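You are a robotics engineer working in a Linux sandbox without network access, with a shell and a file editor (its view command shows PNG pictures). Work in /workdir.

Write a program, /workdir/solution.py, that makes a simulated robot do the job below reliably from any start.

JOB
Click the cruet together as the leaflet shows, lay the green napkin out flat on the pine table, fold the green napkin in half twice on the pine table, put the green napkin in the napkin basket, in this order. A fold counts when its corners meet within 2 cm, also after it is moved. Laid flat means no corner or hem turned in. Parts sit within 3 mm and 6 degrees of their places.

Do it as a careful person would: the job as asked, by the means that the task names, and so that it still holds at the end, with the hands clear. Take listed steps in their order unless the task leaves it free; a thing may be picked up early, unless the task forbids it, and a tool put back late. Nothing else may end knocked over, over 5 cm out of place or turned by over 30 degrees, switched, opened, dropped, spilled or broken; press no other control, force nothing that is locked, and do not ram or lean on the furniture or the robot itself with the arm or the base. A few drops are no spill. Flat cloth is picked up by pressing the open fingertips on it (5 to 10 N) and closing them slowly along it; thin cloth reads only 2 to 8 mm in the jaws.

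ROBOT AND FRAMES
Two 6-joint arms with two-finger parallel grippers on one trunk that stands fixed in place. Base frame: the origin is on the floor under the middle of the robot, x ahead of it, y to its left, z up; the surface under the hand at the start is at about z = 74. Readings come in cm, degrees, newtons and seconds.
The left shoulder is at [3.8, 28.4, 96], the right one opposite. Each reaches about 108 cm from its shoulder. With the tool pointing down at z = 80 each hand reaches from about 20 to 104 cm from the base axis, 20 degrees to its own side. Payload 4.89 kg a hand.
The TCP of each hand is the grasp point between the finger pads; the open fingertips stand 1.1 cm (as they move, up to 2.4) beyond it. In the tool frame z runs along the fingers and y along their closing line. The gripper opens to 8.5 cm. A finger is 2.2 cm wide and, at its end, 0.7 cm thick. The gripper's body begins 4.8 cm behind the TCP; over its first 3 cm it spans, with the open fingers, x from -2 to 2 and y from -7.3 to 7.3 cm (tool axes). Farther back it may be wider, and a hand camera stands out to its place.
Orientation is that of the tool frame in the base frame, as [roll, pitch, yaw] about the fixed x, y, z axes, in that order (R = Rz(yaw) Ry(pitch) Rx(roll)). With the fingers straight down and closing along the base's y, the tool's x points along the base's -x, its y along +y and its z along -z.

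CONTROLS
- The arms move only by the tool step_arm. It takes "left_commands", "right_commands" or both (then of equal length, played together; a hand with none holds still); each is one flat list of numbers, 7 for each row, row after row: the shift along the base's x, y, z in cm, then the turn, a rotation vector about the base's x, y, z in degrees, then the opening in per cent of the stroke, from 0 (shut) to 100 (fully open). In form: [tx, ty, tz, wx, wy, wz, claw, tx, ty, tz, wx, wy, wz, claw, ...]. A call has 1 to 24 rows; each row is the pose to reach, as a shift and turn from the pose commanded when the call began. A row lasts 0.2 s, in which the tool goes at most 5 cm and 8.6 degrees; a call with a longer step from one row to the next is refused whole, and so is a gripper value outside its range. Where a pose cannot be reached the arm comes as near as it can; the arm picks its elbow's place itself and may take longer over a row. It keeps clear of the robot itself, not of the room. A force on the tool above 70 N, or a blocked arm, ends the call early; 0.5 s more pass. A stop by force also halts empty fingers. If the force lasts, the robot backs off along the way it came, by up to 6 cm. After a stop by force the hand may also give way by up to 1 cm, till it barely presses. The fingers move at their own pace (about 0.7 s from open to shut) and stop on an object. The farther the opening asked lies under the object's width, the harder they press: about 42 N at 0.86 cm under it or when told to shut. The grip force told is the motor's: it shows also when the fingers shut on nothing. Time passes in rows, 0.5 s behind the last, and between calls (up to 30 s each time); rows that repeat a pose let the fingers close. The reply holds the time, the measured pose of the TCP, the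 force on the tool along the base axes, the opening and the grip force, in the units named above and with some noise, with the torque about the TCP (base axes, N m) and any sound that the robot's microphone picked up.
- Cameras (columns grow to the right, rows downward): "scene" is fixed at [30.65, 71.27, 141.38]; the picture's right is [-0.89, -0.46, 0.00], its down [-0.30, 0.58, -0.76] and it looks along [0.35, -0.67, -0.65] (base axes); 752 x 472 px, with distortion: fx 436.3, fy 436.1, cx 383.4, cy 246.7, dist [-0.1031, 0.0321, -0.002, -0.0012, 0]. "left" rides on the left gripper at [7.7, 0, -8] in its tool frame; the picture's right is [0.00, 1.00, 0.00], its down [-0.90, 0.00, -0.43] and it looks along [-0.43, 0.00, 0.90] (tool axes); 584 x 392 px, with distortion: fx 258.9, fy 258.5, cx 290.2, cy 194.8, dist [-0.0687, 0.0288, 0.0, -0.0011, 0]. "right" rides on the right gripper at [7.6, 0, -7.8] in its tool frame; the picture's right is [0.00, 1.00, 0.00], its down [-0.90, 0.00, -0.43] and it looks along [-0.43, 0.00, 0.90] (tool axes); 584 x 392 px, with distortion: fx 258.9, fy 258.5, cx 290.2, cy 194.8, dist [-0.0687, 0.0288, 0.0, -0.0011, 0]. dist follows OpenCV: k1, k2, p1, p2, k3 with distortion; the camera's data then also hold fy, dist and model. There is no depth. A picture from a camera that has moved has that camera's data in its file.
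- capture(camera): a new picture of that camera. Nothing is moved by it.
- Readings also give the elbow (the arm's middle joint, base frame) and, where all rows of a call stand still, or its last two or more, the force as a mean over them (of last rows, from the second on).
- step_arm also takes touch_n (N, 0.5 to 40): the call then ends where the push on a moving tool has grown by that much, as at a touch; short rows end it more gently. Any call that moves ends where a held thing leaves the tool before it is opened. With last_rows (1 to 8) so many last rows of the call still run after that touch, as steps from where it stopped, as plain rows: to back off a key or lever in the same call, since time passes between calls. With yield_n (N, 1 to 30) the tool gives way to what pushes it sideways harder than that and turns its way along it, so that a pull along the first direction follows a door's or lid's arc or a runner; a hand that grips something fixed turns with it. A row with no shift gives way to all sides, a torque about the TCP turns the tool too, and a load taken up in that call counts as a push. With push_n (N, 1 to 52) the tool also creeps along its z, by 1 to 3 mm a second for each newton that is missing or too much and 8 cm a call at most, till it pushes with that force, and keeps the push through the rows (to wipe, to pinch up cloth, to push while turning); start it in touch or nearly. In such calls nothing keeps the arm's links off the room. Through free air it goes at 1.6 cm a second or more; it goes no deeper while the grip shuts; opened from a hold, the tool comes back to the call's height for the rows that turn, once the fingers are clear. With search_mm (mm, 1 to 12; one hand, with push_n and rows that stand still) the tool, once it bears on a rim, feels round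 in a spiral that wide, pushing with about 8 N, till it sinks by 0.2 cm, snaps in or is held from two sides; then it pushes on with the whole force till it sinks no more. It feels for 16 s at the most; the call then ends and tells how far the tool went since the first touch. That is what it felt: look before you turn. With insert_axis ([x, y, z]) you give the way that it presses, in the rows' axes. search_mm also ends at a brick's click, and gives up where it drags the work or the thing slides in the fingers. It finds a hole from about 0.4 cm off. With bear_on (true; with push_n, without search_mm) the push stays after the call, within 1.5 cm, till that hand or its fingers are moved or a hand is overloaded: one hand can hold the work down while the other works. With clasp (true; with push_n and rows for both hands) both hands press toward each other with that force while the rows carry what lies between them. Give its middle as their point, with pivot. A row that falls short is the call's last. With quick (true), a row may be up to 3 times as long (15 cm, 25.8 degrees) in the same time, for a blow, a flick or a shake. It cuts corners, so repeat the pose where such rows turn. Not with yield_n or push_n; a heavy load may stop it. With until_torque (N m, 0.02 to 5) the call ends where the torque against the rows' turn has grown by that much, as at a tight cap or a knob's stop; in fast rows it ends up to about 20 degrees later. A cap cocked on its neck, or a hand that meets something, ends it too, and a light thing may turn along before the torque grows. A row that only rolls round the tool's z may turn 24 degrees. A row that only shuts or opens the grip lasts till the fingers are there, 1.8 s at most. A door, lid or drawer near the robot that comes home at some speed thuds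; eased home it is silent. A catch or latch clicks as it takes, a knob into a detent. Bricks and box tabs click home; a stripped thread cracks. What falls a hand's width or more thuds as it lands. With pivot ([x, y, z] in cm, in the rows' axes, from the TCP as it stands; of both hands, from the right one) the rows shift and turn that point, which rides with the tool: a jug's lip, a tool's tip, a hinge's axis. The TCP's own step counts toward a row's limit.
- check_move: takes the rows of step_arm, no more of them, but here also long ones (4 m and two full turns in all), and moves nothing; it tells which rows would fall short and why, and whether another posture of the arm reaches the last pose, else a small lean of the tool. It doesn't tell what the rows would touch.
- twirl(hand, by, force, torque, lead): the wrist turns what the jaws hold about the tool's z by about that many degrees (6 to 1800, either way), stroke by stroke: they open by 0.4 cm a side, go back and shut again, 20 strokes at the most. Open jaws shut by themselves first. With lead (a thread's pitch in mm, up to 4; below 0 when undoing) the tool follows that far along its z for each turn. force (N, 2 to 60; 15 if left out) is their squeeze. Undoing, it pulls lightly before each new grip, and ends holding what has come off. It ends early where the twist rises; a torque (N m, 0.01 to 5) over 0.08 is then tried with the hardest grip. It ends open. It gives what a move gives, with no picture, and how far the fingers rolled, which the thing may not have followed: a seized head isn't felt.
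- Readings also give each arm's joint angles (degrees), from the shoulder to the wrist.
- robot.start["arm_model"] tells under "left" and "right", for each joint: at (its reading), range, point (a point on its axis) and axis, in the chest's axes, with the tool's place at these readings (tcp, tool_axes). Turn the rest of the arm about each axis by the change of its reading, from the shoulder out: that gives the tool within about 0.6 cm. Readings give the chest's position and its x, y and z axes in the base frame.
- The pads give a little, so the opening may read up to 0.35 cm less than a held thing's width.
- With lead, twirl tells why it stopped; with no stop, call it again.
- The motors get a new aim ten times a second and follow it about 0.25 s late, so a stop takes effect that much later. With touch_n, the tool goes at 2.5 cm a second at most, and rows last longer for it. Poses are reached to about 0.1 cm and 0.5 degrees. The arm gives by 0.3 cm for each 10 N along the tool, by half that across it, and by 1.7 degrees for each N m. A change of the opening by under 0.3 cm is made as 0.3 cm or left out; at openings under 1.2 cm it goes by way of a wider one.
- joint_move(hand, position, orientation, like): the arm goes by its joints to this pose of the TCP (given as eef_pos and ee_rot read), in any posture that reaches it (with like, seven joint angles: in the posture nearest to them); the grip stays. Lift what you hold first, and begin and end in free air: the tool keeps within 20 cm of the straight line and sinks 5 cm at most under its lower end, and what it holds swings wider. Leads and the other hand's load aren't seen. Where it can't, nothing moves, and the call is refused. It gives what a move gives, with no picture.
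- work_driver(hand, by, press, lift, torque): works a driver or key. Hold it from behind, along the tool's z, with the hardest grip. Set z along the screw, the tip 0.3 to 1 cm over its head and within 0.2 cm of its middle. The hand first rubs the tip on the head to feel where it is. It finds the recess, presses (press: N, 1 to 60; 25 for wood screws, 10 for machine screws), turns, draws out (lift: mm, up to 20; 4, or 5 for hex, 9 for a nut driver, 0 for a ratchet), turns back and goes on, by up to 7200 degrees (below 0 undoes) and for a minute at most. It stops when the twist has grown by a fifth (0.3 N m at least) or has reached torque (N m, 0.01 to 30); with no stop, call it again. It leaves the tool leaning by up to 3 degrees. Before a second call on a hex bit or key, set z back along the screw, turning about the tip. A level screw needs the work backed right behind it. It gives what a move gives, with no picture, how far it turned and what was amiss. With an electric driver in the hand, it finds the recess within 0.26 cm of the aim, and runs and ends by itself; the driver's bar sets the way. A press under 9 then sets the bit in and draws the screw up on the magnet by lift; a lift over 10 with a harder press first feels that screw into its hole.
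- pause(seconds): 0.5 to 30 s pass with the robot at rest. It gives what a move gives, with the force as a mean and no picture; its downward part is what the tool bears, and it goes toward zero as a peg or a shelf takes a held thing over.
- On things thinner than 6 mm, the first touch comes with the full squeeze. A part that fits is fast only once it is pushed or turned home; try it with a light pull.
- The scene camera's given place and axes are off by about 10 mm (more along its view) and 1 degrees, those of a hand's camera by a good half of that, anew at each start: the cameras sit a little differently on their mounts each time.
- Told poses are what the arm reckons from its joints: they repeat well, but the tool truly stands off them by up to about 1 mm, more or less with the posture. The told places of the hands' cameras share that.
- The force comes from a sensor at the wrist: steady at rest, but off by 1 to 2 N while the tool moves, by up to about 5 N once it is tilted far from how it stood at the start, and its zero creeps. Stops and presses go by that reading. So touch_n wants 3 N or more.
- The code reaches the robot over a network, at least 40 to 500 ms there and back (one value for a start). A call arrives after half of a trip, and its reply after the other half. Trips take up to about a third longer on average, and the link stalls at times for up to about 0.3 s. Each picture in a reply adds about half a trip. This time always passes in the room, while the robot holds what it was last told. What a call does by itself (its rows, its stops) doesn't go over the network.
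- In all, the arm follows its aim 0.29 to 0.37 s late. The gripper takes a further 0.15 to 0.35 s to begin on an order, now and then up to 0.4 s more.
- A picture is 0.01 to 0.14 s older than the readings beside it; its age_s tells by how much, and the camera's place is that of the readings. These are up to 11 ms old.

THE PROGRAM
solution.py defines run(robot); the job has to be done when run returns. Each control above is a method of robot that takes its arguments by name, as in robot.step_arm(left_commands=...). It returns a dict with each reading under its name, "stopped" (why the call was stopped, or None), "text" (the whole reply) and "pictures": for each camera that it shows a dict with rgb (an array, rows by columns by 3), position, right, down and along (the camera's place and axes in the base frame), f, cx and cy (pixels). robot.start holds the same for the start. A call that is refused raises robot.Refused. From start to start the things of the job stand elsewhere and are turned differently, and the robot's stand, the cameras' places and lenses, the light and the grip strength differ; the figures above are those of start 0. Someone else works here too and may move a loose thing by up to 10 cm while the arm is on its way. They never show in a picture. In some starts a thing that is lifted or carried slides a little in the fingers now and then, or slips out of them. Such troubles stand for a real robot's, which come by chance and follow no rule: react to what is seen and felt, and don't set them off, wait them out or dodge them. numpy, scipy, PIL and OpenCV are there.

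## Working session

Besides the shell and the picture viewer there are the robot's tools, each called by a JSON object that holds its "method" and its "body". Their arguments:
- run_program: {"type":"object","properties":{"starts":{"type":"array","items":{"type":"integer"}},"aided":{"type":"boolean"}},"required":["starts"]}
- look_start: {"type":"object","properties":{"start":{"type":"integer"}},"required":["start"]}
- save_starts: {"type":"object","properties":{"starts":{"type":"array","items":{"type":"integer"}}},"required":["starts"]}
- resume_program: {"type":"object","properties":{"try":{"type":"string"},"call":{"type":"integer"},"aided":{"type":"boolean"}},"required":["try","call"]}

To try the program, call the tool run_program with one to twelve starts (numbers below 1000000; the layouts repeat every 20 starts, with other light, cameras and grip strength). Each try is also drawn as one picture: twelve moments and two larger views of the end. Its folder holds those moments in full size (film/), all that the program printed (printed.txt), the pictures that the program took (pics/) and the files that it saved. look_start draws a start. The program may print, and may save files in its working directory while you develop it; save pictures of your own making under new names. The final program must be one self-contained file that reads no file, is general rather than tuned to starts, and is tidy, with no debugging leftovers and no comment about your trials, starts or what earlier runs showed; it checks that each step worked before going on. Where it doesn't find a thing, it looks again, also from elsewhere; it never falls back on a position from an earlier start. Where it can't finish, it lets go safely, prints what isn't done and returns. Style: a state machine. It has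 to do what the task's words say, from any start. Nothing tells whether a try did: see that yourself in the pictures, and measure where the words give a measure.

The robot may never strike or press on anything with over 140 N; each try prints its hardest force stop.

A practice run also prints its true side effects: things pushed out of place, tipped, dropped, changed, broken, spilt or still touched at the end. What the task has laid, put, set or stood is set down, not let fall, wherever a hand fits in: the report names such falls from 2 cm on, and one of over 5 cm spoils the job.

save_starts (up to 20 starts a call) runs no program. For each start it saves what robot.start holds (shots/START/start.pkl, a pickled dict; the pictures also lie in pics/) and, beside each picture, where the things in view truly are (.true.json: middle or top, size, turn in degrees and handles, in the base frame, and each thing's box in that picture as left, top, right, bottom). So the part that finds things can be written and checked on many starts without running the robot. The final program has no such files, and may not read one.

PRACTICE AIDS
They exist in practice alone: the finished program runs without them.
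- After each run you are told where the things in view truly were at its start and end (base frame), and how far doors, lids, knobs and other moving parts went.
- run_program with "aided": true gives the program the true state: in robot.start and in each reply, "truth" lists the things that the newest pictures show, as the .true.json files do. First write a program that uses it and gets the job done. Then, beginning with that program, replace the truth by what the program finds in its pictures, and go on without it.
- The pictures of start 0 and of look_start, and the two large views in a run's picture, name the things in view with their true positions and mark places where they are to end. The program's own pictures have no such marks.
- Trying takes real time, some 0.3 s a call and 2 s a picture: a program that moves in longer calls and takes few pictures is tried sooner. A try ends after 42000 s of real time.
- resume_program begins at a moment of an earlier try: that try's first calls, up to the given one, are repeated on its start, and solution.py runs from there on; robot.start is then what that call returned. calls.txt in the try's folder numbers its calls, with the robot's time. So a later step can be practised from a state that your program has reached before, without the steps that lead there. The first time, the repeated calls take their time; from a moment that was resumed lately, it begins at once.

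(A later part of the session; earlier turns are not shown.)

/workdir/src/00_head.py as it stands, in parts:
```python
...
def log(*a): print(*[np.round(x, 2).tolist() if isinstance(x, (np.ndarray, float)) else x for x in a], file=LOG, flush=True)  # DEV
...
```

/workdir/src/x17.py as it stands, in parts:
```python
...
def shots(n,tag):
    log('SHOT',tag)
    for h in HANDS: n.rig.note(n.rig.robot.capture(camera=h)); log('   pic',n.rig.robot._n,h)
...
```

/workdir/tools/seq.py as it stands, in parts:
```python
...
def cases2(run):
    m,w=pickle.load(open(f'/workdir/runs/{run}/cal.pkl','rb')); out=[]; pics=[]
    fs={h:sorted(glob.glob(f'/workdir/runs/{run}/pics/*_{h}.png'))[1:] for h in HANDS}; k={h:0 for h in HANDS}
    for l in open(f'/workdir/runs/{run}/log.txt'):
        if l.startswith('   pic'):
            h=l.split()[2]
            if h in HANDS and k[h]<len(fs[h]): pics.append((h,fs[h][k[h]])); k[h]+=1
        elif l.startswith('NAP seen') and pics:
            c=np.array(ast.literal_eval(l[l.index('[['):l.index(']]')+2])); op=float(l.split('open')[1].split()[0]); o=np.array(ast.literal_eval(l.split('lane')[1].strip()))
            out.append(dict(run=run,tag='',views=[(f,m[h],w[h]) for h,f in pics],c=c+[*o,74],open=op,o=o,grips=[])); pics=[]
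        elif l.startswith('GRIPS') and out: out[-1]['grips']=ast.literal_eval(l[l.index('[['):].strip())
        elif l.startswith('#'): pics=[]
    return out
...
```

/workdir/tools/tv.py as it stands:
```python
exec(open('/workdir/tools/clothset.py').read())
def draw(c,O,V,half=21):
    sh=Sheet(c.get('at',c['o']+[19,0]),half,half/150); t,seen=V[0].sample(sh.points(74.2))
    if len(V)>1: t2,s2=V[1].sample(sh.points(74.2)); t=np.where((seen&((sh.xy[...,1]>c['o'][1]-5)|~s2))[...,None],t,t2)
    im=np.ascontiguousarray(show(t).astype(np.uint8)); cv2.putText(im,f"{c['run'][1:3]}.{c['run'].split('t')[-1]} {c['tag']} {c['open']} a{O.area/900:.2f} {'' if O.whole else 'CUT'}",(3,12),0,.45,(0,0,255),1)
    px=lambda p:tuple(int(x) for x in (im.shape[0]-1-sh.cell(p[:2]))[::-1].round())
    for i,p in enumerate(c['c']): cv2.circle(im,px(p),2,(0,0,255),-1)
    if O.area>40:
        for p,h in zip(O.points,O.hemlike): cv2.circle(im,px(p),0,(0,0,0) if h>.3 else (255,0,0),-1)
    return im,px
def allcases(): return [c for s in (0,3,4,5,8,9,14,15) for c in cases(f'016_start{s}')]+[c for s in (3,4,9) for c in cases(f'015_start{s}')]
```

{"method": "run_program", "body": {"starts": [40,43,44,45,47,48,49,54,55,56,58,59], "aided": true}}

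```text
start 40: the program ran to its end; ended at 514 s after 250 calls; force stops 0; side effects: none; picture: runs/022_start40/film.png
truly, at the start (base frame, cm): cruet stand middle [55.7, -12.3, 75.5], turned -4.0 degrees; cruet salt pot middle [63.7, -38.4, 76.9], turned -92.0 degrees; cruet pepper pot middle [63.9, -31.6, 76.9], turned -92.0 degrees; pick holder middle [71.2, -38.7, 77.1], turned -92.0 degrees; cruet handle middle [71.4, -31.9, 80.4], turned -92.0 degrees; white cruet top middle [56.4, -31.3, 75.1], turned -92.0 degrees; black cruet top middle [56.2, -38.1, 75.1], turned -92.0 degrees; green napkin middle [62.0, 8.2, 75.6], its own corners [[72.2, 11.2, 75.0], [68.3, 0.2, 74.1], [66.8, 0.4, 77.2], [47.0, 13.9, 74.1]], 38% lying open; pine table top [87.5, -20.5, 74.0], turned -90.0 degrees; linen basket top [59.5, 32.0, 74.5], turned -92.0 degrees; napkin basket middle [59.5, 32.0, 76.0], turned -92.0 degrees; cruet tray middle [63.8, -35.0, 75.7], turned -92.0 degrees
truly, at the end (base frame, cm): cruet stand middle [65.8, -52.8, 75.5], turned -4.0 degrees; cruet salt pot middle [63.7, -38.4, 76.9], turned -92.0 degrees; cruet pepper pot middle [63.9, -31.6, 76.9], turned -92.0 degrees; pick holder middle [71.2, -38.7, 77.1], turned -92.0 degrees; cruet handle middle [71.4, -31.9, 80.4], turned -92.0 degrees; white cruet top middle [56.4, -31.3, 75.1], turned -92.0 degrees; black cruet top middle [56.2, -38.1, 75.1], turned -92.0 degrees; green napkin middle [78.2, 0.1, 74.3], its own corners [[83.6, -15.0, 74.1], [83.4, 13.7, 74.5], [65.9, 15.5, 74.2], [64.5, -13.7, 74.1]], 78% lying open; pine table top [87.5, -20.5, 74.0], turned -90.0 degrees; linen basket top [59.5, 32.0, 74.5], turned -92.0 degrees; napkin basket middle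 [59.5, 32.0, 76.0], turned -92.0 degrees; cruet tray middle [63.8, -35.0, 75.7], turned -92.0 degrees
Not done: lay the napkin flat; fold it once; fold it again; put it in the basket

start 43: the program ran to its end; ended at 516 s after 274 calls; force stops 0; side effects: none; picture: runs/022_start43/film.png
truly, at the start (base frame, cm): cruet stand middle [53.6, -14.8, 75.5], turned 118.0 degrees; cruet salt pot middle [53.5, -38.4, 76.9], turned -83.0 degrees; cruet pepper pot middle [52.6, -31.6, 76.9], turned -83.0 degrees; pick holder middle [60.9, -37.5, 77.1], turned -83.0 degrees; cruet handle middle [60.1, -30.7, 80.4], turned -83.0 degrees; white cruet top middle [45.2, -32.5, 75.1], turned -83.0 degrees; black cruet top middle [46.0, -39.3, 75.1], turned -83.0 degrees; green napkin middle [52.0, 8.2, 75.6], its own corners [[62.2, 11.2, 75.0], [58.3, 0.2, 74.1], [56.8, 0.4, 77.2], [37.0, 13.9, 74.1]], 38% lying open; pine table top [77.5, -20.5, 74.0], turned -90.0 degrees; linen basket top [51.7, 32.5, 74.5], turned -90.0 degrees; cruet tray middle [53.1, -35.0, 75.7], turned -83.0 degrees; napkin basket middle [51.7, 32.5, 76.0], turned -90.0 degrees
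truly, at the end (base frame, cm): cruet stand middle [55.0, -53.8, 75.5], turned 118.0 degrees; cruet salt pot middle [53.5, -38.4, 76.9], turned -83.0 degrees; cruet pepper pot middle [52.6, -31.6, 76.9], turned -83.0 degrees; pick holder middle [60.9, -37.5, 77.1], turned -83.0 degrees; cruet handle middle [60.1, -30.7, 80.4], turned -83.0 degrees; white cruet top middle [45.2, -32.5, 75.1], turned -83.0 degrees; black cruet top middle [46.0, -39.3, 75.1], turned -83.0 degrees; green napkin middle [68.4, -0.6, 74.3], its own corners [[56.4, 14.7, 74.7], [75.2, 8.7, 74.4], [71.2, -13.8, 74.7], [56.2, -14.6, 74.1]], 74% lying open; pine table top [77.5, -20.5, 74.0], turned -90.0 degrees; linen basket top [51.7, 32.5, 74.5], turned -90.0 degrees; cruet tray middle [53.1, -35.0, 75.7], turned -83.0 degrees; napkin basket middle [51.7, 32.5, 76.0], turned -90.0 degrees
Not done: lay the napkin flat; fold it once; fold it again; put it in the basket

start 44: the program ran to its end; ended at 499 s after 245 calls; force stops 0; side effects: none; picture: runs/022_start44/film.png
truly, at the start (base frame, cm): cruet stand middle [48.1, -23.1, 75.5], turned 33.0 degrees; cruet salt pot middle [49.0, -47.4, 76.9], turned -89.0 degrees; cruet pepper pot middle [48.9, -40.6, 76.9], turned -89.0 degrees; pick holder middle [56.5, -47.2, 77.1], turned -89.0 degrees; cruet handle middle [56.4, -40.5, 80.4], turned -89.0 degrees; white cruet top middle [41.4, -40.7, 75.1], turned -89.0 degrees; black cruet top middle [41.5, -47.5, 75.1], turned -89.0 degrees; green napkin middle [47.0, -1.8, 75.6], its own corners [[57.2, 1.2, 75.0], [53.3, -9.8, 74.1], [51.8, -9.6, 77.2], [32.0, 3.9, 74.1]], 38% lying open; pine table top [72.5, -30.5, 74.0], turned -90.0 degrees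; linen basket top [46.7, 22.5, 74.5], turned -90.0 degrees; cruet tray middle [49.0, -44.0, 75.7], turned -89.0 degrees; napkin basket middle [46.7, 22.5, 76.0], turned -90.0 degrees
truly, at the end (base frame, cm): cruet stand middle [50.9, -61.7, 75.5], turned 33.0 degrees; cruet salt pot middle [49.0, -47.4, 76.9], turned -89.0 degrees; cruet pepper pot middle [48.9, -40.6, 76.9], turned -89.0 degrees; pick holder middle [56.5, -47.2, 77.1], turned -89.0 degrees; cruet handle middle [56.4, -40.5, 80.4], turned -89.0 degrees; white cruet top middle [41.4, -40.7, 75.1], turned -89.0 degrees; black cruet top middle [41.5, -47.5, 75.1], turned -89.0 degrees; green napkin middle [62.6, -11.1, 74.5], its own corners [[49.5, -22.2, 74.1], [65.1, -25.2, 77.0], [67.3, 1.7, 75.0], [60.6, -2.9, 74.1]], 59% lying open; pine table top [72.5, -30.5, 74.0], turned -90.0 degrees; linen basket top [46.7, 22.5, 74.5], turned -90.0 degrees; cruet tray middle [49.0, -44.0, 75.7], turned -89.0 degrees; napkin basket middle [46.7, 22.5, 76.0], turned -90.0 degrees
Not done: lay the napkin flat; fold it once; fold it again; put it in the basket

start 45: the program ran to its end; ended at 492 s after 256 calls; force stops 0; side effects: none; picture: runs/022_start45/film.png
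truly, at the start (base frame, cm): cruet stand middle [51.5, -12.9, 75.5], turned 92.0 degrees; cruet salt pot middle [51.7, -37.5, 76.9], turned -83.0 degrees; cruet pepper pot middle [50.8, -30.8, 76.9], turned -83.0 degrees; pick holder middle [59.1, -36.5, 77.1], turned -83.0 degrees; cruet handle middle [58.3, -29.8, 80.4], turned -83.0 degrees; white cruet top middle [43.4, -31.7, 75.1], turned -83.0 degrees; black cruet top middle [44.3, -38.5, 75.1], turned -83.0 degrees; green napkin middle [52.0, 8.2, 75.6], its own corners [[62.2, 11.2, 75.0], [58.3, 0.2, 74.1], [56.8, 0.4, 77.2], [37.0, 13.9, 74.1]], 38% lying open; pine table top [77.5, -20.5, 74.0], turned -90.0 degrees; linen basket top [51.0, 31.4, 74.5], turned -88.0 degrees; cruet tray middle [51.3, -34.1, 75.7], turned -83.0 degrees; napkin basket middle [51.0, 31.4, 76.0], turned -88.0 degrees
truly, at the end (base frame, cm): cruet stand middle [53.1, -53.0, 75.5], turned 89.0 degrees; cruet salt pot middle [51.7, -37.5, 76.9], turned -83.0 degrees; cruet pepper pot middle [50.8, -30.8, 76.9], turned -83.0 degrees; pick holder middle [59.1, -36.5, 77.1], turned -83.0 degrees; cruet handle middle [58.3, -29.8, 80.4], turned -83.0 degrees; white cruet top middle [43.4, -31.7, 75.1], turned -83.0 degrees; black cruet top middle [44.3, -38.5, 75.1], turned -83.0 degrees; green napkin middle [69.9, 0.5, 74.4], its own corners [[74.4, 3.8, 74.3], [73.2, -14.6, 74.1], [55.3, -11.3, 74.3], [62.2, 15.3, 74.1]], 69% lying open; pine table top [77.5, -20.5, 74.0], turned -90.0 degrees; linen basket top [51.0, 31.4, 74.5], turned -88.0 degrees; cruet tray middle [51.3, -34.1, 75.7], turned -83.0 degrees; napkin basket middle [51.0, 31.4, 76.0], turned -88.0 degrees
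Not done: lay the napkin flat; fold it once; fold it again; put it in the basket

start 47: the program ran to its end; ended at 499 s after 248 calls; force stops 0; side effects: none; picture: runs/022_start47/film.png
truly, at the start (base frame, cm): cruet stand middle [52.7, -24.6, 75.5], turned 107.0 degrees; cruet salt pot middle [48.5, -47.9, 76.9], turned -90.0 degrees; cruet pepper pot middle [48.5, -41.1, 76.9], turned -90.0 degrees; pick holder middle [56.0, -47.9, 77.1], turned -90.0 degrees; cruet handle middle [56.0, -41.1, 80.4], turned -90.0 degrees; white cruet top middle [41.0, -41.1, 75.1], turned -90.0 degrees; black cruet top middle [41.0, -47.9, 75.1], turned -90.0 degrees; green napkin middle [47.0, -1.8, 75.6], its own corners [[57.2, 1.2, 75.0], [53.3, -9.8, 74.1], [51.8, -9.6, 77.2], [32.0, 3.9, 74.1]], 38% lying open; pine table top [72.5, -30.5, 74.0], turned -90.0 degrees; linen basket top [45.7, 21.5, 74.5], turned -93.0 degrees; cruet tray middle [48.5, -44.5, 75.7], turned -90.0 degrees; napkin basket middle [45.7, 21.5, 76.0], turned -93.0 degrees
truly, at the end (base frame, cm): cruet stand middle [50.5, -62.0, 75.5], turned 107.0 degrees; cruet salt pot middle [48.5, -47.9, 76.9], turned -90.0 degrees; cruet pepper pot middle [48.5, -41.1, 76.9], turned -90.0 degrees; pick holder middle [56.0, -47.9, 77.1], turned -90.0 degrees; cruet handle middle [56.0, -41.1, 80.4], turned -90.0 degrees; white cruet top middle [41.0, -41.1, 75.1], turned -90.0 degrees; black cruet top middle [41.0, -47.9, 75.1], turned -90.0 degrees; green napkin middle [62.1, -11.7, 74.3], its own corners [[51.3, -26.4, 74.1], [67.6, -23.2, 74.1], [67.4, 2.1, 74.9], [48.9, 1.2, 74.1]], 75% lying open; pine table top [72.5, -30.5, 74.0], turned -90.0 degrees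; linen basket top [45.7, 21.5, 74.5], turned -93.0 degrees; cruet tray middle [48.5, -44.5, 75.7], turned -90.0 degrees; napkin basket middle [45.7, 21.5, 76.0], turned -93.0 degrees
Not done: lay the napkin flat; fold it once; fold it again; put it in the basket

start 48: the program ran to its end; ended at 508 s after 241 calls; force stops 0; side effects: none; picture: runs/022_start48/film.png
truly, at the start (base frame, cm): cruet stand middle [68.4, -31.5, 75.5], turned -114.0 degrees; cruet salt pot middle [66.8, -52.0, 76.9], turned -88.0 degrees; cruet pepper pot middle [66.6, -45.2, 76.9], turned -88.0 degrees; pick holder middle [74.3, -51.7, 77.1], turned -88.0 degrees; cruet handle middle [74.1, -44.9, 80.4], turned -88.0 degrees; white cruet top middle [59.1, -45.4, 75.1], turned -88.0 degrees; black cruet top middle [59.3, -52.2, 75.1], turned -88.0 degrees; green napkin middle [67.0, -6.8, 75.6], its own corners [[77.2, -3.8, 75.0], [73.3, -14.8, 74.1], [71.8, -14.6, 77.2], [52.0, -1.1, 74.1]], 38% lying open; pine table top [92.5, -35.5, 74.0], turned -90.0 degrees; linen basket top [66.7, 17.5, 74.5], turned -90.0 degrees; cruet tray middle [66.7, -48.6, 75.7], turned -88.0 degrees; napkin basket middle [66.7, 17.5, 76.0], turned -90.0 degrees
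truly, at the end (base frame, cm): cruet stand middle [81.9, -67.1, 75.5], turned -103.0 degrees; cruet salt pot middle [66.8, -52.0, 76.9], turned -88.0 degrees; cruet pepper pot middle [66.6, -45.2, 76.9], turned -88.0 degrees; pick holder middle [74.3, -51.7, 77.1], turned -88.0 degrees; cruet handle middle [74.1, -44.9, 80.4], turned -88.0 degrees; white cruet top middle [59.1, -45.4, 75.1], turned -88.0 degrees; black cruet top middle [59.3, -52.2, 75.1], turned -88.0 degrees; green napkin middle [82.8, -12.7, 74.8], its own corners [[86.5, -3.1, 74.6], [72.8, -6.6, 75.3], [66.3, -20.1, 74.1], [88.0, -24.2, 75.8]], 57% lying open; pine table top [92.5, -35.5, 74.0], turned -90.0 degrees; linen basket top [66.7, 17.5, 74.5], turned -90.0 degrees; cruet tray middle [66.7, -48.6, 75.7], turned -88.0 degrees
Not done: lay the napkin flat; fold it once; fold it again; put it in the basket

start 49: the program ran to its end; ended at 489 s after 267 calls; force stops 0; side effects: none; picture: runs/022_start49/film.png
truly, at the start (base frame, cm): cruet stand middle [55.4, -27.5, 75.5], turned -48.0 degrees; cruet salt pot middle [54.4, -53.7, 76.9], turned -82.0 degrees; cruet pepper pot middle [53.4, -47.0, 76.9], turned -82.0 degrees; pick holder middle [61.9, -52.7, 77.1], turned -82.0 degrees; cruet handle middle [60.9, -45.9, 80.4], turned -82.0 degrees; white cruet top middle [46.0, -48.1, 75.1], turned -82.0 degrees; black cruet top middle [47.0, -54.8, 75.1], turned -82.0 degrees; green napkin middle [52.0, -6.8, 75.6], its own corners [[62.2, -3.8, 75.0], [58.3, -14.8, 74.1], [56.8, -14.6, 77.2], [37.0, -1.1, 74.1]], 38% lying open; pine table top [77.5, -35.5, 74.0], turned -90.0 degrees; linen basket top [49.2, 16.3, 74.5], turned -90.0 degrees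; napkin basket middle [49.2, 16.3, 76.0], turned -90.0 degrees; cruet tray middle [53.9, -50.4, 75.7], turned -82.0 degrees
truly, at the end (base frame, cm): cruet stand middle [55.9, -69.3, 75.5], turned -48.0 degrees; cruet salt pot middle [54.4, -53.7, 76.9], turned -82.0 degrees; cruet pepper pot middle [53.4, -47.0, 76.9], turned -82.0 degrees; pick holder middle [61.9, -52.7, 77.1], turned -82.0 degrees; cruet handle middle [60.9, -45.9, 80.4], turned -82.0 degrees; white cruet top middle [46.0, -48.1, 75.1], turned -82.0 degrees; black cruet top middle [47.0, -54.8, 75.1], turned -82.0 degrees; green napkin middle [66.9, -17.6, 74.2], its own corners [[72.2, -2.2, 74.1], [72.0, -31.1, 74.2], [54.4, -32.9, 74.2], [53.3, -3.8, 74.1]], 78% lying open; pine table top [77.5, -35.5, 74.0], turned -90.0 degrees; linen basket top [49.2, 16.3, 74.5], turned -90.0 degrees; cruet tray middle [53.9, -50.4, 75.7], turned -82.0 degrees
Not done: lay the napkin flat; fold it once; fold it again; put it in the basket

start 54: the program ran to its end; ended at 548 s after 256 calls; force stops 0; side effects: none; picture: runs/022_start54/film.png
truly, at the start (base frame, cm): cruet stand middle [53.1, -11.8, 75.5], turned -20.0 degrees; cruet salt pot middle [51.0, -38.3, 76.9], turned -93.0 degrees; cruet pepper pot middle [51.3, -31.5, 76.9], turned -93.0 degrees; pick holder middle [58.5, -38.7, 77.1], turned -93.0 degrees; cruet handle middle [58.8, -31.9, 80.4], turned -93.0 degrees; white cruet top middle [43.8, -31.1, 75.1], turned -93.0 degrees; black cruet top middle [43.5, -37.9, 75.1], turned -93.0 degrees; green napkin middle [52.0, 8.2, 75.6], its own corners [[62.2, 11.2, 75.0], [58.3, 0.2, 74.1], [56.8, 0.4, 77.2], [37.0, 13.9, 74.1]], 38% lying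 open; pine table top [77.5, -20.5, 74.0], turned -90.0 degrees; linen basket top [50.9, 30.6, 74.5], turned -90.0 degrees; cruet tray middle [51.1, -34.9, 75.7], turned -93.0 degrees; napkin basket middle [50.9, 30.6, 76.0], turned -90.0 degrees
truly, at the end (base frame, cm): cruet stand middle [53.0, -53.0, 75.5], turned -20.0 degrees; cruet salt pot middle [51.0, -38.3, 76.9], turned -93.0 degrees; cruet pepper pot middle [51.3, -31.5, 76.9], turned -93.0 degrees; pick holder middle [58.5, -38.7, 77.1], turned -93.0 degrees; cruet handle middle [58.8, -31.9, 80.4], turned -93.0 degrees; white cruet top middle [43.8, -31.1, 75.1], turned -93.0 degrees; black cruet top middle [43.5, -37.9, 75.1], turned -93.0 degrees; green napkin middle [69.8, -2.5, 74.9], its own corners [[70.2, 5.1, 74.1], [77.3, -15.6, 75.4], [51.3, -4.1, 74.1], [71.4, -1.0, 74.1]], 44% lying open; pine table top [77.5, -20.5, 74.0], turned -90.0 degrees; linen basket top [50.9, 30.6, 74.5], turned -90.0 degrees; cruet tray middle [51.1, -34.9, 75.7], turned -93.0 degrees; napkin basket middle [50.9, 30.6, 76.0], turned -90.0 degrees
Not done: lay the napkin flat; fold it once; fold it again; put it in the basket

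start 55: the program ran to its end; ended at 447 s after 217 calls; force stops 0; side effects: none; picture: runs/022_start55/film.png
truly, at the start (base frame, cm): cruet stand middle [56.0, -17.4, 75.5], turned -65.0 degrees; cruet salt pot middle [54.5, -44.2, 76.9], turned -85.0 degrees; cruet pepper pot middle [54.0, -37.4, 76.9], turned -85.0 degrees; pick holder middle [62.0, -43.6, 77.1], turned -85.0 degrees; cruet handle middle [61.4, -36.8, 80.4], turned -85.0 degrees; white cruet top middle [46.5, -38.0, 75.1], turned -85.0 degrees; black cruet top middle [47.0, -44.8, 75.1], turned -85.0 degrees; green napkin middle [52.0, 3.2, 75.6], its own corners [[62.2, 6.2, 75.0], [58.3, -4.8, 74.1], [56.8, -4.6, 77.2], [37.0, 8.9, 74.1]], 38% lying open; pine table top [77.5, -25.5, 74.0], turned -90.0 degrees; linen basket top [50.2, 27.1, 74.5], turned -88.0 degrees; cruet tray middle [54.2, -40.8, 75.7], turned -85.0 degrees; napkin basket middle [50.2, 27.1, 76.0], turned -88.0 degrees
truly, at the end (base frame, cm): cruet stand middle [56.2, -59.1, 75.5], turned -65.0 degrees; cruet salt pot middle [54.5, -44.2, 76.9], turned -85.0 degrees; cruet pepper pot middle [54.0, -37.4, 76.9], turned -85.0 degrees; pick holder middle [62.0, -43.6, 77.1], turned -85.0 degrees; cruet handle middle [61.4, -36.8, 80.4], turned -85.0 degrees; white cruet top middle [46.5, -38.0, 75.1], turned -85.0 degrees; black cruet top middle [47.0, -44.8, 75.1], turned -85.0 degrees; green napkin middle [50.1, 30.9, 75.9], its own corners [[44.7, 24.8, 75.7], [44.1, 25.1, 75.9], [42.7, 22.8, 74.7], [47.0, 27.0, 74.8]], 23% lying open; pine table top [77.5, -25.5, 74.0], turned -90.0 degrees; linen basket top [50.2, 27.1, 74.5], turned -88.0 degrees; cruet tray middle [54.2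, -40.8, 75.7], turned -85.0 degrees; napkin basket middle [50.2, 27.1, 76.0], turned -88.0 degrees
Not done: put it in the basket

start 56: the program ran to its end; ended at 543 s after 286 calls; force stops 0; side effects: none; picture: runs/022_start56/film.png
truly, at the start (base frame, cm): cruet stand middle [72.5, -22.0, 75.5], turned 60.0 degrees; cruet salt pot middle [67.0, -48.2, 76.9], turned -81.0 degrees; cruet pepper pot middle [66.0, -41.5, 76.9], turned -81.0 degrees; pick holder middle [74.4, -47.1, 77.1], turned -81.0 degrees; cruet handle middle [73.4, -40.4, 80.4], turned -81.0 degrees; white cruet top middle [58.6, -42.6, 75.1], turned -81.0 degrees; black cruet top middle [59.6, -49.3, 75.1], turned -81.0 degrees; green napkin middle [67.0, -1.8, 75.6], its own corners [[77.2, 1.2, 75.0], [73.3, -9.8, 74.1], [71.8, -9.6, 77.2], [52.0, 3.9, 74.1]], 38% lying open; pine table top [92.5, -30.5, 74.0], turned -90.0 degrees; linen basket top [65.5, 18.7, 74.5], turned -87.0 degrees; cruet tray middle [66.5, -44.9, 75.7], turned -81.0 degrees; napkin basket middle [65.5, 18.7, 76.0], turned -87.0 degrees
truly, at the end (base frame, cm): cruet stand middle [68.5, -63.9, 75.5], turned 60.0 degrees; cruet salt pot middle [67.0, -48.2, 76.9], turned -81.0 degrees; cruet pepper pot middle [66.0, -41.5, 76.9], turned -81.0 degrees; pick holder middle [74.4, -47.1, 77.1], turned -81.0 degrees; cruet handle middle [73.4, -40.4, 80.4], turned -82.0 degrees; white cruet top middle [58.6, -42.6, 75.1], turned -81.0 degrees; black cruet top middle [59.6, -49.3, 75.1], turned -81.0 degrees; green napkin middle [81.4, -14.5, 76.4], its own corners [[76.5, -17.8, 74.1], [76.3, -14.1, 75.8], [75.8, -12.9, 74.1], [77.5, -20.1, 74.3]], 14% lying open; pine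 table top [92.5, -30.5, 74.0], turned -90.0 degrees; linen basket top [65.5, 18.7, 74.5], turned -87.0 degrees; cruet tray middle [66.5, -44.9, 75.7], turned -81.0 degrees
Not done: lay the napkin flat; fold it once; fold it again; put it in the basket

start 58: the program ran to its end; ended at 494 s after 200 calls; force stops 0; side effects: none; picture: runs/022_start58/film.png
truly, at the start (base frame, cm): cruet stand middle [60.8, -11.3, 75.5], turned 7.0 degrees; cruet salt pot middle [57.0, -32.6, 76.9], turned -91.0 degrees; cruet pepper pot middle [57.2, -25.8, 76.9], turned -91.0 degrees; pick holder middle [64.5, -32.8, 77.1], turned -91.0 degrees; cruet handle middle [64.7, -26.0, 80.4], turned -91.0 degrees; white cruet top middle [49.7, -25.6, 75.1], turned -91.0 degrees; black cruet top middle [49.5, -32.4, 75.1], turned -91.0 degrees; green napkin middle [57.3, 13.2, 75.7], its own corners [[67.3, 16.2, 74.8], [63.3, 5.2, 74.1], [62.0, 6.5, 77.1], [44.3, 13.8, 75.2]], 33% lying open; pine table top [82.5, -15.5, 74.0], turned -90.0 degrees; linen basket top [56.3, 31.3, 74.5], turned -90.0 degrees; napkin basket middle [56.3, 31.3, 76.0], turned -90.0 degrees; cruet tray middle [57.1, -29.2, 75.7], turned -91.0 degrees
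truly, at the end (base frame, cm): cruet stand middle [59.1, -46.8, 75.5], turned 7.0 degrees; cruet salt pot middle [57.0, -32.6, 76.9], turned -91.0 degrees; cruet pepper pot middle [57.2, -25.8, 76.9], turned -91.0 degrees; pick holder middle [64.5, -32.8, 77.1], turned -91.0 degrees; cruet handle middle [64.7, -26.0, 80.4], turned -91.0 degrees; white cruet top middle [49.7, -25.6, 75.1], turned -91.0 degrees; black cruet top middle [49.5, -32.4, 75.1], turned -91.0 degrees; green napkin middle [69.2, -1.8, 74.4], its own corners [[72.3, -15.0, 74.8], [73.5, 5.5, 74.4], [56.8, 4.9, 74.1], [56.4, -14.2, 74.7]], 58% lying open; pine table top [82.5, -15.5, 74.0], turned -90.0 degrees; linen basket top [56.3, 31.3, 74.5], turned -90.0 degrees; napkin basket middle [56.3, 31.3, 76.0], turned -90.0 degrees; cruet tray middle [57.1, -29.2, 75.7], turned -91.0 degrees
Not done: lay the napkin flat; fold it once; fold it again; put it in the basket

start 59: the program ran to its end; ended at 478 s after 243 calls; force stops 0; side effects: none; picture: runs/022_start59/film.png
truly, at the start (base frame, cm): cruet stand middle [70.8, -18.6, 75.5], turned 46.0 degrees; cruet salt pot middle [68.5, -42.9, 76.9], turned -90.0 degrees; cruet pepper pot middle [68.5, -36.1, 76.9], turned -90.0 degrees; pick holder middle [76.0, -42.9, 77.1], turned -90.0 degrees; cruet handle middle [76.0, -36.1, 80.4], turned -90.0 degrees; white cruet top middle [61.0, -36.1, 75.1], turned -90.0 degrees; black cruet top middle [61.0, -42.9, 75.1], turned -90.0 degrees; green napkin middle [67.0, 3.2, 75.6], its own corners [[77.2, 6.2, 75.0], [73.3, -4.8, 74.1], [71.8, -4.6, 77.2], [52.0, 8.9, 74.1]], 38% lying open; pine table top [92.5, -25.5, 74.0], turned -90.0 degrees; linen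 basket top [66.7, 27.5, 74.5], turned -90.0 degrees; napkin basket middle [66.7, 27.5, 76.0], turned -90.0 degrees; cruet tray middle [68.5, -39.5, 75.7], turned -90.0 degrees
truly, at the end (base frame, cm): cruet stand middle [70.7, -57.2, 75.5], turned 46.0 degrees; cruet salt pot middle [68.5, -42.9, 76.9], turned -90.0 degrees; cruet pepper pot middle [68.5, -36.1, 76.9], turned -90.0 degrees; pick holder middle [76.0, -42.9, 77.1], turned -90.0 degrees; cruet handle middle [76.0, -36.1, 80.4], turned -90.0 degrees; white cruet top middle [61.0, -36.1, 75.1], turned -90.0 degrees; black cruet top middle [61.0, -42.9, 75.1], turned -90.0 degrees; green napkin middle [84.4, -9.0, 74.8], its own corners [[73.8, -17.3, 74.1], [75.8, 1.3, 76.1], [84.8, 2.8, 75.2], [87.7, -9.5, 74.3]], 46% lying open; pine table top [92.5, -25.5, 74.0], turned -90.0 degrees; linen basket top [66.7, 27.5, 74.5], turned -90.0 degrees; cruet tray middle [68.5, -39.5, 75.7], turned -90.0 degrees; napkin basket middle [66.7, 27.5, 76.0], turned -90.0 degrees
Not done: lay the napkin flat; fold it once; fold it again; put it in the basket
```

```bash
cd /workdir
cat > tools/ev3.py <<'E'
import sys,glob,ast,numpy as np,collections
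rows=[]
for d in sorted(glob.glob(f'/workdir/runs/{sys.argv[1]}_start*'),key=lambda d:int(d.split('start')[1])):
    cur=None; prev=None; out=[]
    for l in open(d+'/log.txt'):
        if l.startswith('LAY'): p=l.split(); cur=dict(n=p[1],d=p[2],geo=p[3][1:-1],rel=p[-1],before=prev)
        elif l.startswith('STRETCH') and cur: cur['s']=float(l.split()[1])
        elif l.startswith('NAP'):
            c=np.array(ast.literal_eval(l[l.index('[['):l.index(']]')+2])); op=float(l.split('open')[1].split()[0]); tag=l.split()[1]
            if tag=='held' and cur: cur['held']=op; cur['hx']=np.sort(c[:,0])
            if tag=='seen':
                if cur: x=np.sort(c[:,0]); out.append(f"{cur['d']}{cur['geo']}r{cur['rel']} s{cur.get('s',0):.0f} {cur.get('held','-')}>{op} x{x[0]:.0f},{x[1]:.0f},{x[2]:.0f},{x[3]:.0f}")
                cur=None; prev=op
    print(d.split('start')[1],' | '.join(out))
E
python3 tools/ev3.py 022; grep -h "^NAP \(down\|at\|held\)" runs/022_start43/log.txt runs/022_start49/log.txt | cut -c1-130 | grep -A7 down
```

```text
40 B3.2r0 s13 0.53>0.57 x18,19,36,36 | B3.2r1 s21 0.57>0.59 x24,26,36,36 | C2.5r0 s18 0.74>0.77 x16,19,37,38 | D2.5r1 s21 0.74>0.74 x18,23,36,36 | A4.6r0 s15 0.31>0.34 x19,30,32,32 | B4.6r1 s15 0.73>0.76 x12,16,34,34 | C3.2r0 s19 0.75>0.78 x19,20,37,37 | D3.2r1 s19 0.74>0.78 x18,19,37,37
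43 C3.2r1 s13 0.58>0.62 x21,28,37,38 | B2.5r0 s18 0.74>0.75 x11,11,36,40 | F4.6r1 s16 0.78>0.81 x8,10,31,34 | D4.6r0 s16 0.74>0.76 x18,21,36,37 | A3.2r1 s0 ->0.7 x17,18,35,36 | B3.2r0 s0 ->0.33 x17,19,22,34 | C2.5r1 s18 0.57>0.63 x16,29,36,40 | D2.5r0 s24 0.72>0.74 x20,20,35,39
44 D3.2r0 s0 ->0.34 x1,18,22,25 | B4.6r1 s13 0.51>0.54 x14,23,36,38 | C3.2r0 s17 0.59>0.61 x18,26,37,39 | D3.2r1 s21 0.72>0.75 x20,21,37,37 | A2.5r0 s17 0.71>0.73 x14,16,31,34 | B2.5r1 s21 0.65>0.67 x17,29,35,36 | C4.6r0 s0 ->0.59 x18,29,34,36
45 E3.2r1 s13 0.6>0.68 x6,8,27,31 | C3.2r0 s19 0.62>0.7 x13,22,33,40 | D2.5r1 s19 0.75>0.77 x19,19,37,37 | A2.5r0 s22 0.78>0.82 x8,11,32,33 | B4.6r1 s19 ->0.33 x14,19,22,36 | C4.6r0 s14 0.49>0.57 x15,28,38,40 | D3.2r1 s15 0.67>0.69 x19,26,37,38
47 B3.2r0 s13 0.53>0.58 x17,19,33,36 | C2.5r1 s18 0.66>0.67 x17,17,36,37 | D4.6r0 s13 0.61>0.63 x18,21,36,37 | A4.6r1 s16 0.67>0.72 x12,13,31,31 | B3.2r0 s15 0.7>0.71 x18,19,33,36 | C3.2r1 s19 0.75>0.79 x18,19,37,37 | D2.5r0 s22 0.75>0.75 x17,20,36,36
48 C3.2r1 s0 ->0.34 x1,17,22,26 | C4.6r0 s12 ->0.37 x21,26,28,34 | D3.2r1 s27 0.41>0.43 x24,28,35,40 | A3.2r0 s15 0.37>0.42 x11,31,31,34 | B2.5r1 s22 0.66>0.67 x14,23,35,36 | C2.5r0 s19 0.64>0.67 x18,20,36,39 | D4.6r1 s14 0.52>0.57 x15,21,35,36
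49 D3.2r0 s13 0.46>0.49 x21,24,35,37 | D3.2r1 s19 0.67>0.69 x18,20,37,37 | F2.5r0 s22 0.81>0.82 x12,14,33,35 | B2.5r1 s22 0.78>0.78 x16,16,35,35 | C4.6r0 s15 0.71>0.73 x20,24,35,39 | D4.6r1 s15 0.77>0.78 x14,19,31,37 | A3.2r0 s19 0.78>0.79 x12,13,31,32 | B3.2r1 s19 0.77>0.78 x17,18,36,36
54 E3.2r1 s13 0.66>0.69 x6,6,28,31 | D2.5r0 s23 0.71>0.75 x15,22,35,40 | A4.6r1 s16 0.57>0.59 x11,22,31,32 | B4.6r0 s19 0.6>0.63 x21,29,36,43 | C3.2r1 s0 ->0.26 x19,21,22,34 | D3.2r0 s15 0.4>0.44 x15,34,35,41
55 B3.2r0 s13 0.46>0.49 x18,19,32,38 | D4.6r1 s22 0.77>0.79 x17,18,34,37 | A3.2r0 s19 0.75>0.79 x14,17,32,32 | B3.2r1 s21 0.91>0.96 x9,10,39,39
56 C3.2r1 s13 0.43>0.49 x19,30,37,40 | A3.2r0 s18 0.77>0.82 x4,8,34,35 | B2.5r1 s22 0.84>0.84 x12,18,34,37 | C2.5r0 s21 0.79>0.79 x16,21,36,37 | D4.6r1 s15 0.6>0.64 x19,28,38,38 | A4.6r0 s0 ->0.32 x10,12,26,37 | B3.2r1 s0 ->0.31 x12,12,26,35
58 D3.2r0 s13 0.33>0.37 x21,23,37,39 | A2.5r1 s21 0.6>0.63 x13,17,29,38 | B4.6r0 s17 0.67>0.69 x16,24,34,38 | C4.6r1 s0 ->0.64 x16,23,34,36 | D3.2r0 s17 0.68>0.68 x21,24,36,37 | A3.2r1 s18 0.56>0.58 x15,15,31,32
59 E3.2r1 s17 ->0.28 x15,16,17,39 | A4.6r0 s17 0.32>0.4 x16,16,23,37 | B3.2r1 s17 0.29>0.32 x19,37,37,42 | C3.2r0 s13 0.2>0.24 x33,37,38,40 | D2.5r1 s24 0.33>0.36 x26,34,35,35 | A2.5r0 s0 ->0.31 x12,22,27,28 | B4.6r1 s12 ->0.46 x22,24,33,36
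NAP down [[-5.8, -8.1, -1.2], [-1.1, 10.8, -0.1], [-4.1, 7.5, -24.9], [-3.6, -11.1, -19.5]] top 3.8 open 0.16 d [18.7, 19.4, 19.5,
NAP at12 [[7.1, -6.5, 0.2], [10.0, 9.4, 0.1], [-4.3, 12.3, -13.7], [-1.7, -14.7, -12.9]] top 2.8 open 0.41 d [16.2, 17.8, 20.1, 26
NAP at22 [[17.0, -6.5, 0.1], [20.0, 9.4, 0.1], [-4.5, 11.2, -1.9], [-1.7, -14.7, -3.3]] top 2.8 open 0.68 d [16.2, 20.7, 24.6, 26.
NAP at26 [[21.1, -6.5, 0.1], [24.1, 9.4, 0.1], [-0.6, 7.7, 2.1], [0.2, -15.0, 0.1]] top 2.8 open 0.78 d [16.2, 22.6, 22.8, 24.8, 2
NAP at29 [[24.0, -6.5, 0.1], [27.0, 9.4, 0.1], [2.4, 7.8, 2.3], [3.2, -14.9, 0.1]] top 2.8 open 0.78 d [16.2, 22.4, 22.8, 24.7, 26
NAP at32 [[27.1, -6.5, 0.1], [30.1, 9.4, 0.1], [5.4, 7.6, 2.2], [6.3, -15.0, 0.1]] top 2.9 open 0.78 d [16.2, 22.5, 22.7, 24.9, 26
NAP held [[30.1, -6.4, 0.2], [33.0, 9.5, 0.1], [8.4, 7.9, 2.3], [9.2, -14.9, 0.1]] top 2.7 open 0.78 d [16.2, 22.6, 22.9, 24.7, 26
NAP held [[18.1, -15.2, 0.7], [19.7, 12.0, 1.5], [36.0, 7.9, 2.6], [35.8, -9.7, 0.1]] top 2.7 open 0.74 d [16.8, 17.8, 18.5, 27.1,
--
NAP down [[1.5, 14.9, -21.1], [-0.5, -13.0, -21.4], [-4.6, -11.7, 1.8], [-2.1, 13.0, 1.6]] top 4.3 open 0.15 d [23.1, 23.6, 24.8, 
NAP at12 [[-0.1, 13.4, -10.7], [-0.9, -14.9, -8.9], [9.5, -11.5, 0.3], [11.4, 12.5, 1.3]] top 3.2 open 0.51 d [14.3, 16.6, 24.1, 2
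NAP at22 [[-0.9, 13.7, 0.0], [1.4, -15.4, 0.9], [19.5, -11.6, 0.3], [21.4, 12.5, 1.3]] top 3.2 open 0.8 d [18.6, 22.3, 24.2, 29.2,
NAP at26 [[3.2, 13.7, 0.1], [5.4, -15.4, 0.9], [23.5, -11.6, 0.3], [25.4, 12.5, 1.3]] top 3.2 open 0.8 d [18.6, 22.2, 24.2, 29.2, 
NAP at29 [[6.2, 13.7, 0.1], [8.4, -15.5, 0.9], [26.6, -11.5, 0.3], [28.3, 12.5, 1.3]] top 3.2 open 0.79 d [18.6, 22.2, 24.1, 29.3,
NAP at32 [[9.1, 13.7, 0.1], [11.4, -15.5, 0.9], [29.4, -11.6, 0.3], [31.3, 12.5, 1.2]] top 3.1 open 0.79 d [18.5, 22.3, 24.2, 29.3
NAP held [[12.2, 13.8, 0.1], [14.2, -15.3, 0.9], [32.4, -11.5, 0.1], [34.3, 12.5, 0.9]] top 3.0 open 0.81 d [18.6, 22.2, 24.1, 29.
NAP held [[35.7, 11.2, 0.9], [36.0, -12.5, 0.2], [15.6, -14.9, 0.1], [16.5, 14.5, 0.1]] top 2.7 open 0.78 d [19.4, 20.5, 23.7, 29.
```

```bash
cd /workdir && cat > tools/shots.py <<'E'
# shots.py cols run:laynumber ... : the SHOT pictures of one lay (left row, right row)
import sys,glob,cv2,numpy as np
ims=[]
for a in sys.argv[2:]:
    run,n=a.split(':')[:2]; fs={h:sorted(glob.glob(f'runs/{run}/pics/*_{h}.png'))[1:] for h in('left','right')}; k={h:0 for h in fs}; cur=None; tag=None; got={h:[] for h in fs}
    for l in open(f'runs/{run}/log.txt'):
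        if l.startswith('LAY'): cur=l.split()[1]
        elif l.startswith('SHOT'): tag=l.split()[1]
        elif l.startswith('#'): tag=None
        elif l.startswith('   pic') and l.split()[2] in fs:
            h=l.split()[2]
            if tag and cur==n: got[h].append((tag,fs[h][k[h]]))
            k[h]+=1
    for h in (a.split(':')[2:] or fs):
        for tag,f in got[h]:
            im=cv2.resize(cv2.imread(f)[120:392,110:474],(320,239),interpolation=cv2.INTER_AREA); cv2.putText(im,f'{run[-2:]}:{n} {h} {tag}',(4,14),0,.5,(255,0,0),1); ims.append(im)
c=int(sys.argv[1])
while len(ims)%c: ims.append(ims[0]*0)
cv2.imwrite('v/a.png',np.vstack([np.hstack(ims[i:i+c]) for i in range(0,len(ims),c)]))
E
python3 tools/shots.py 4 022_start49:3 022_start55:3
```

```text
(no output)
```

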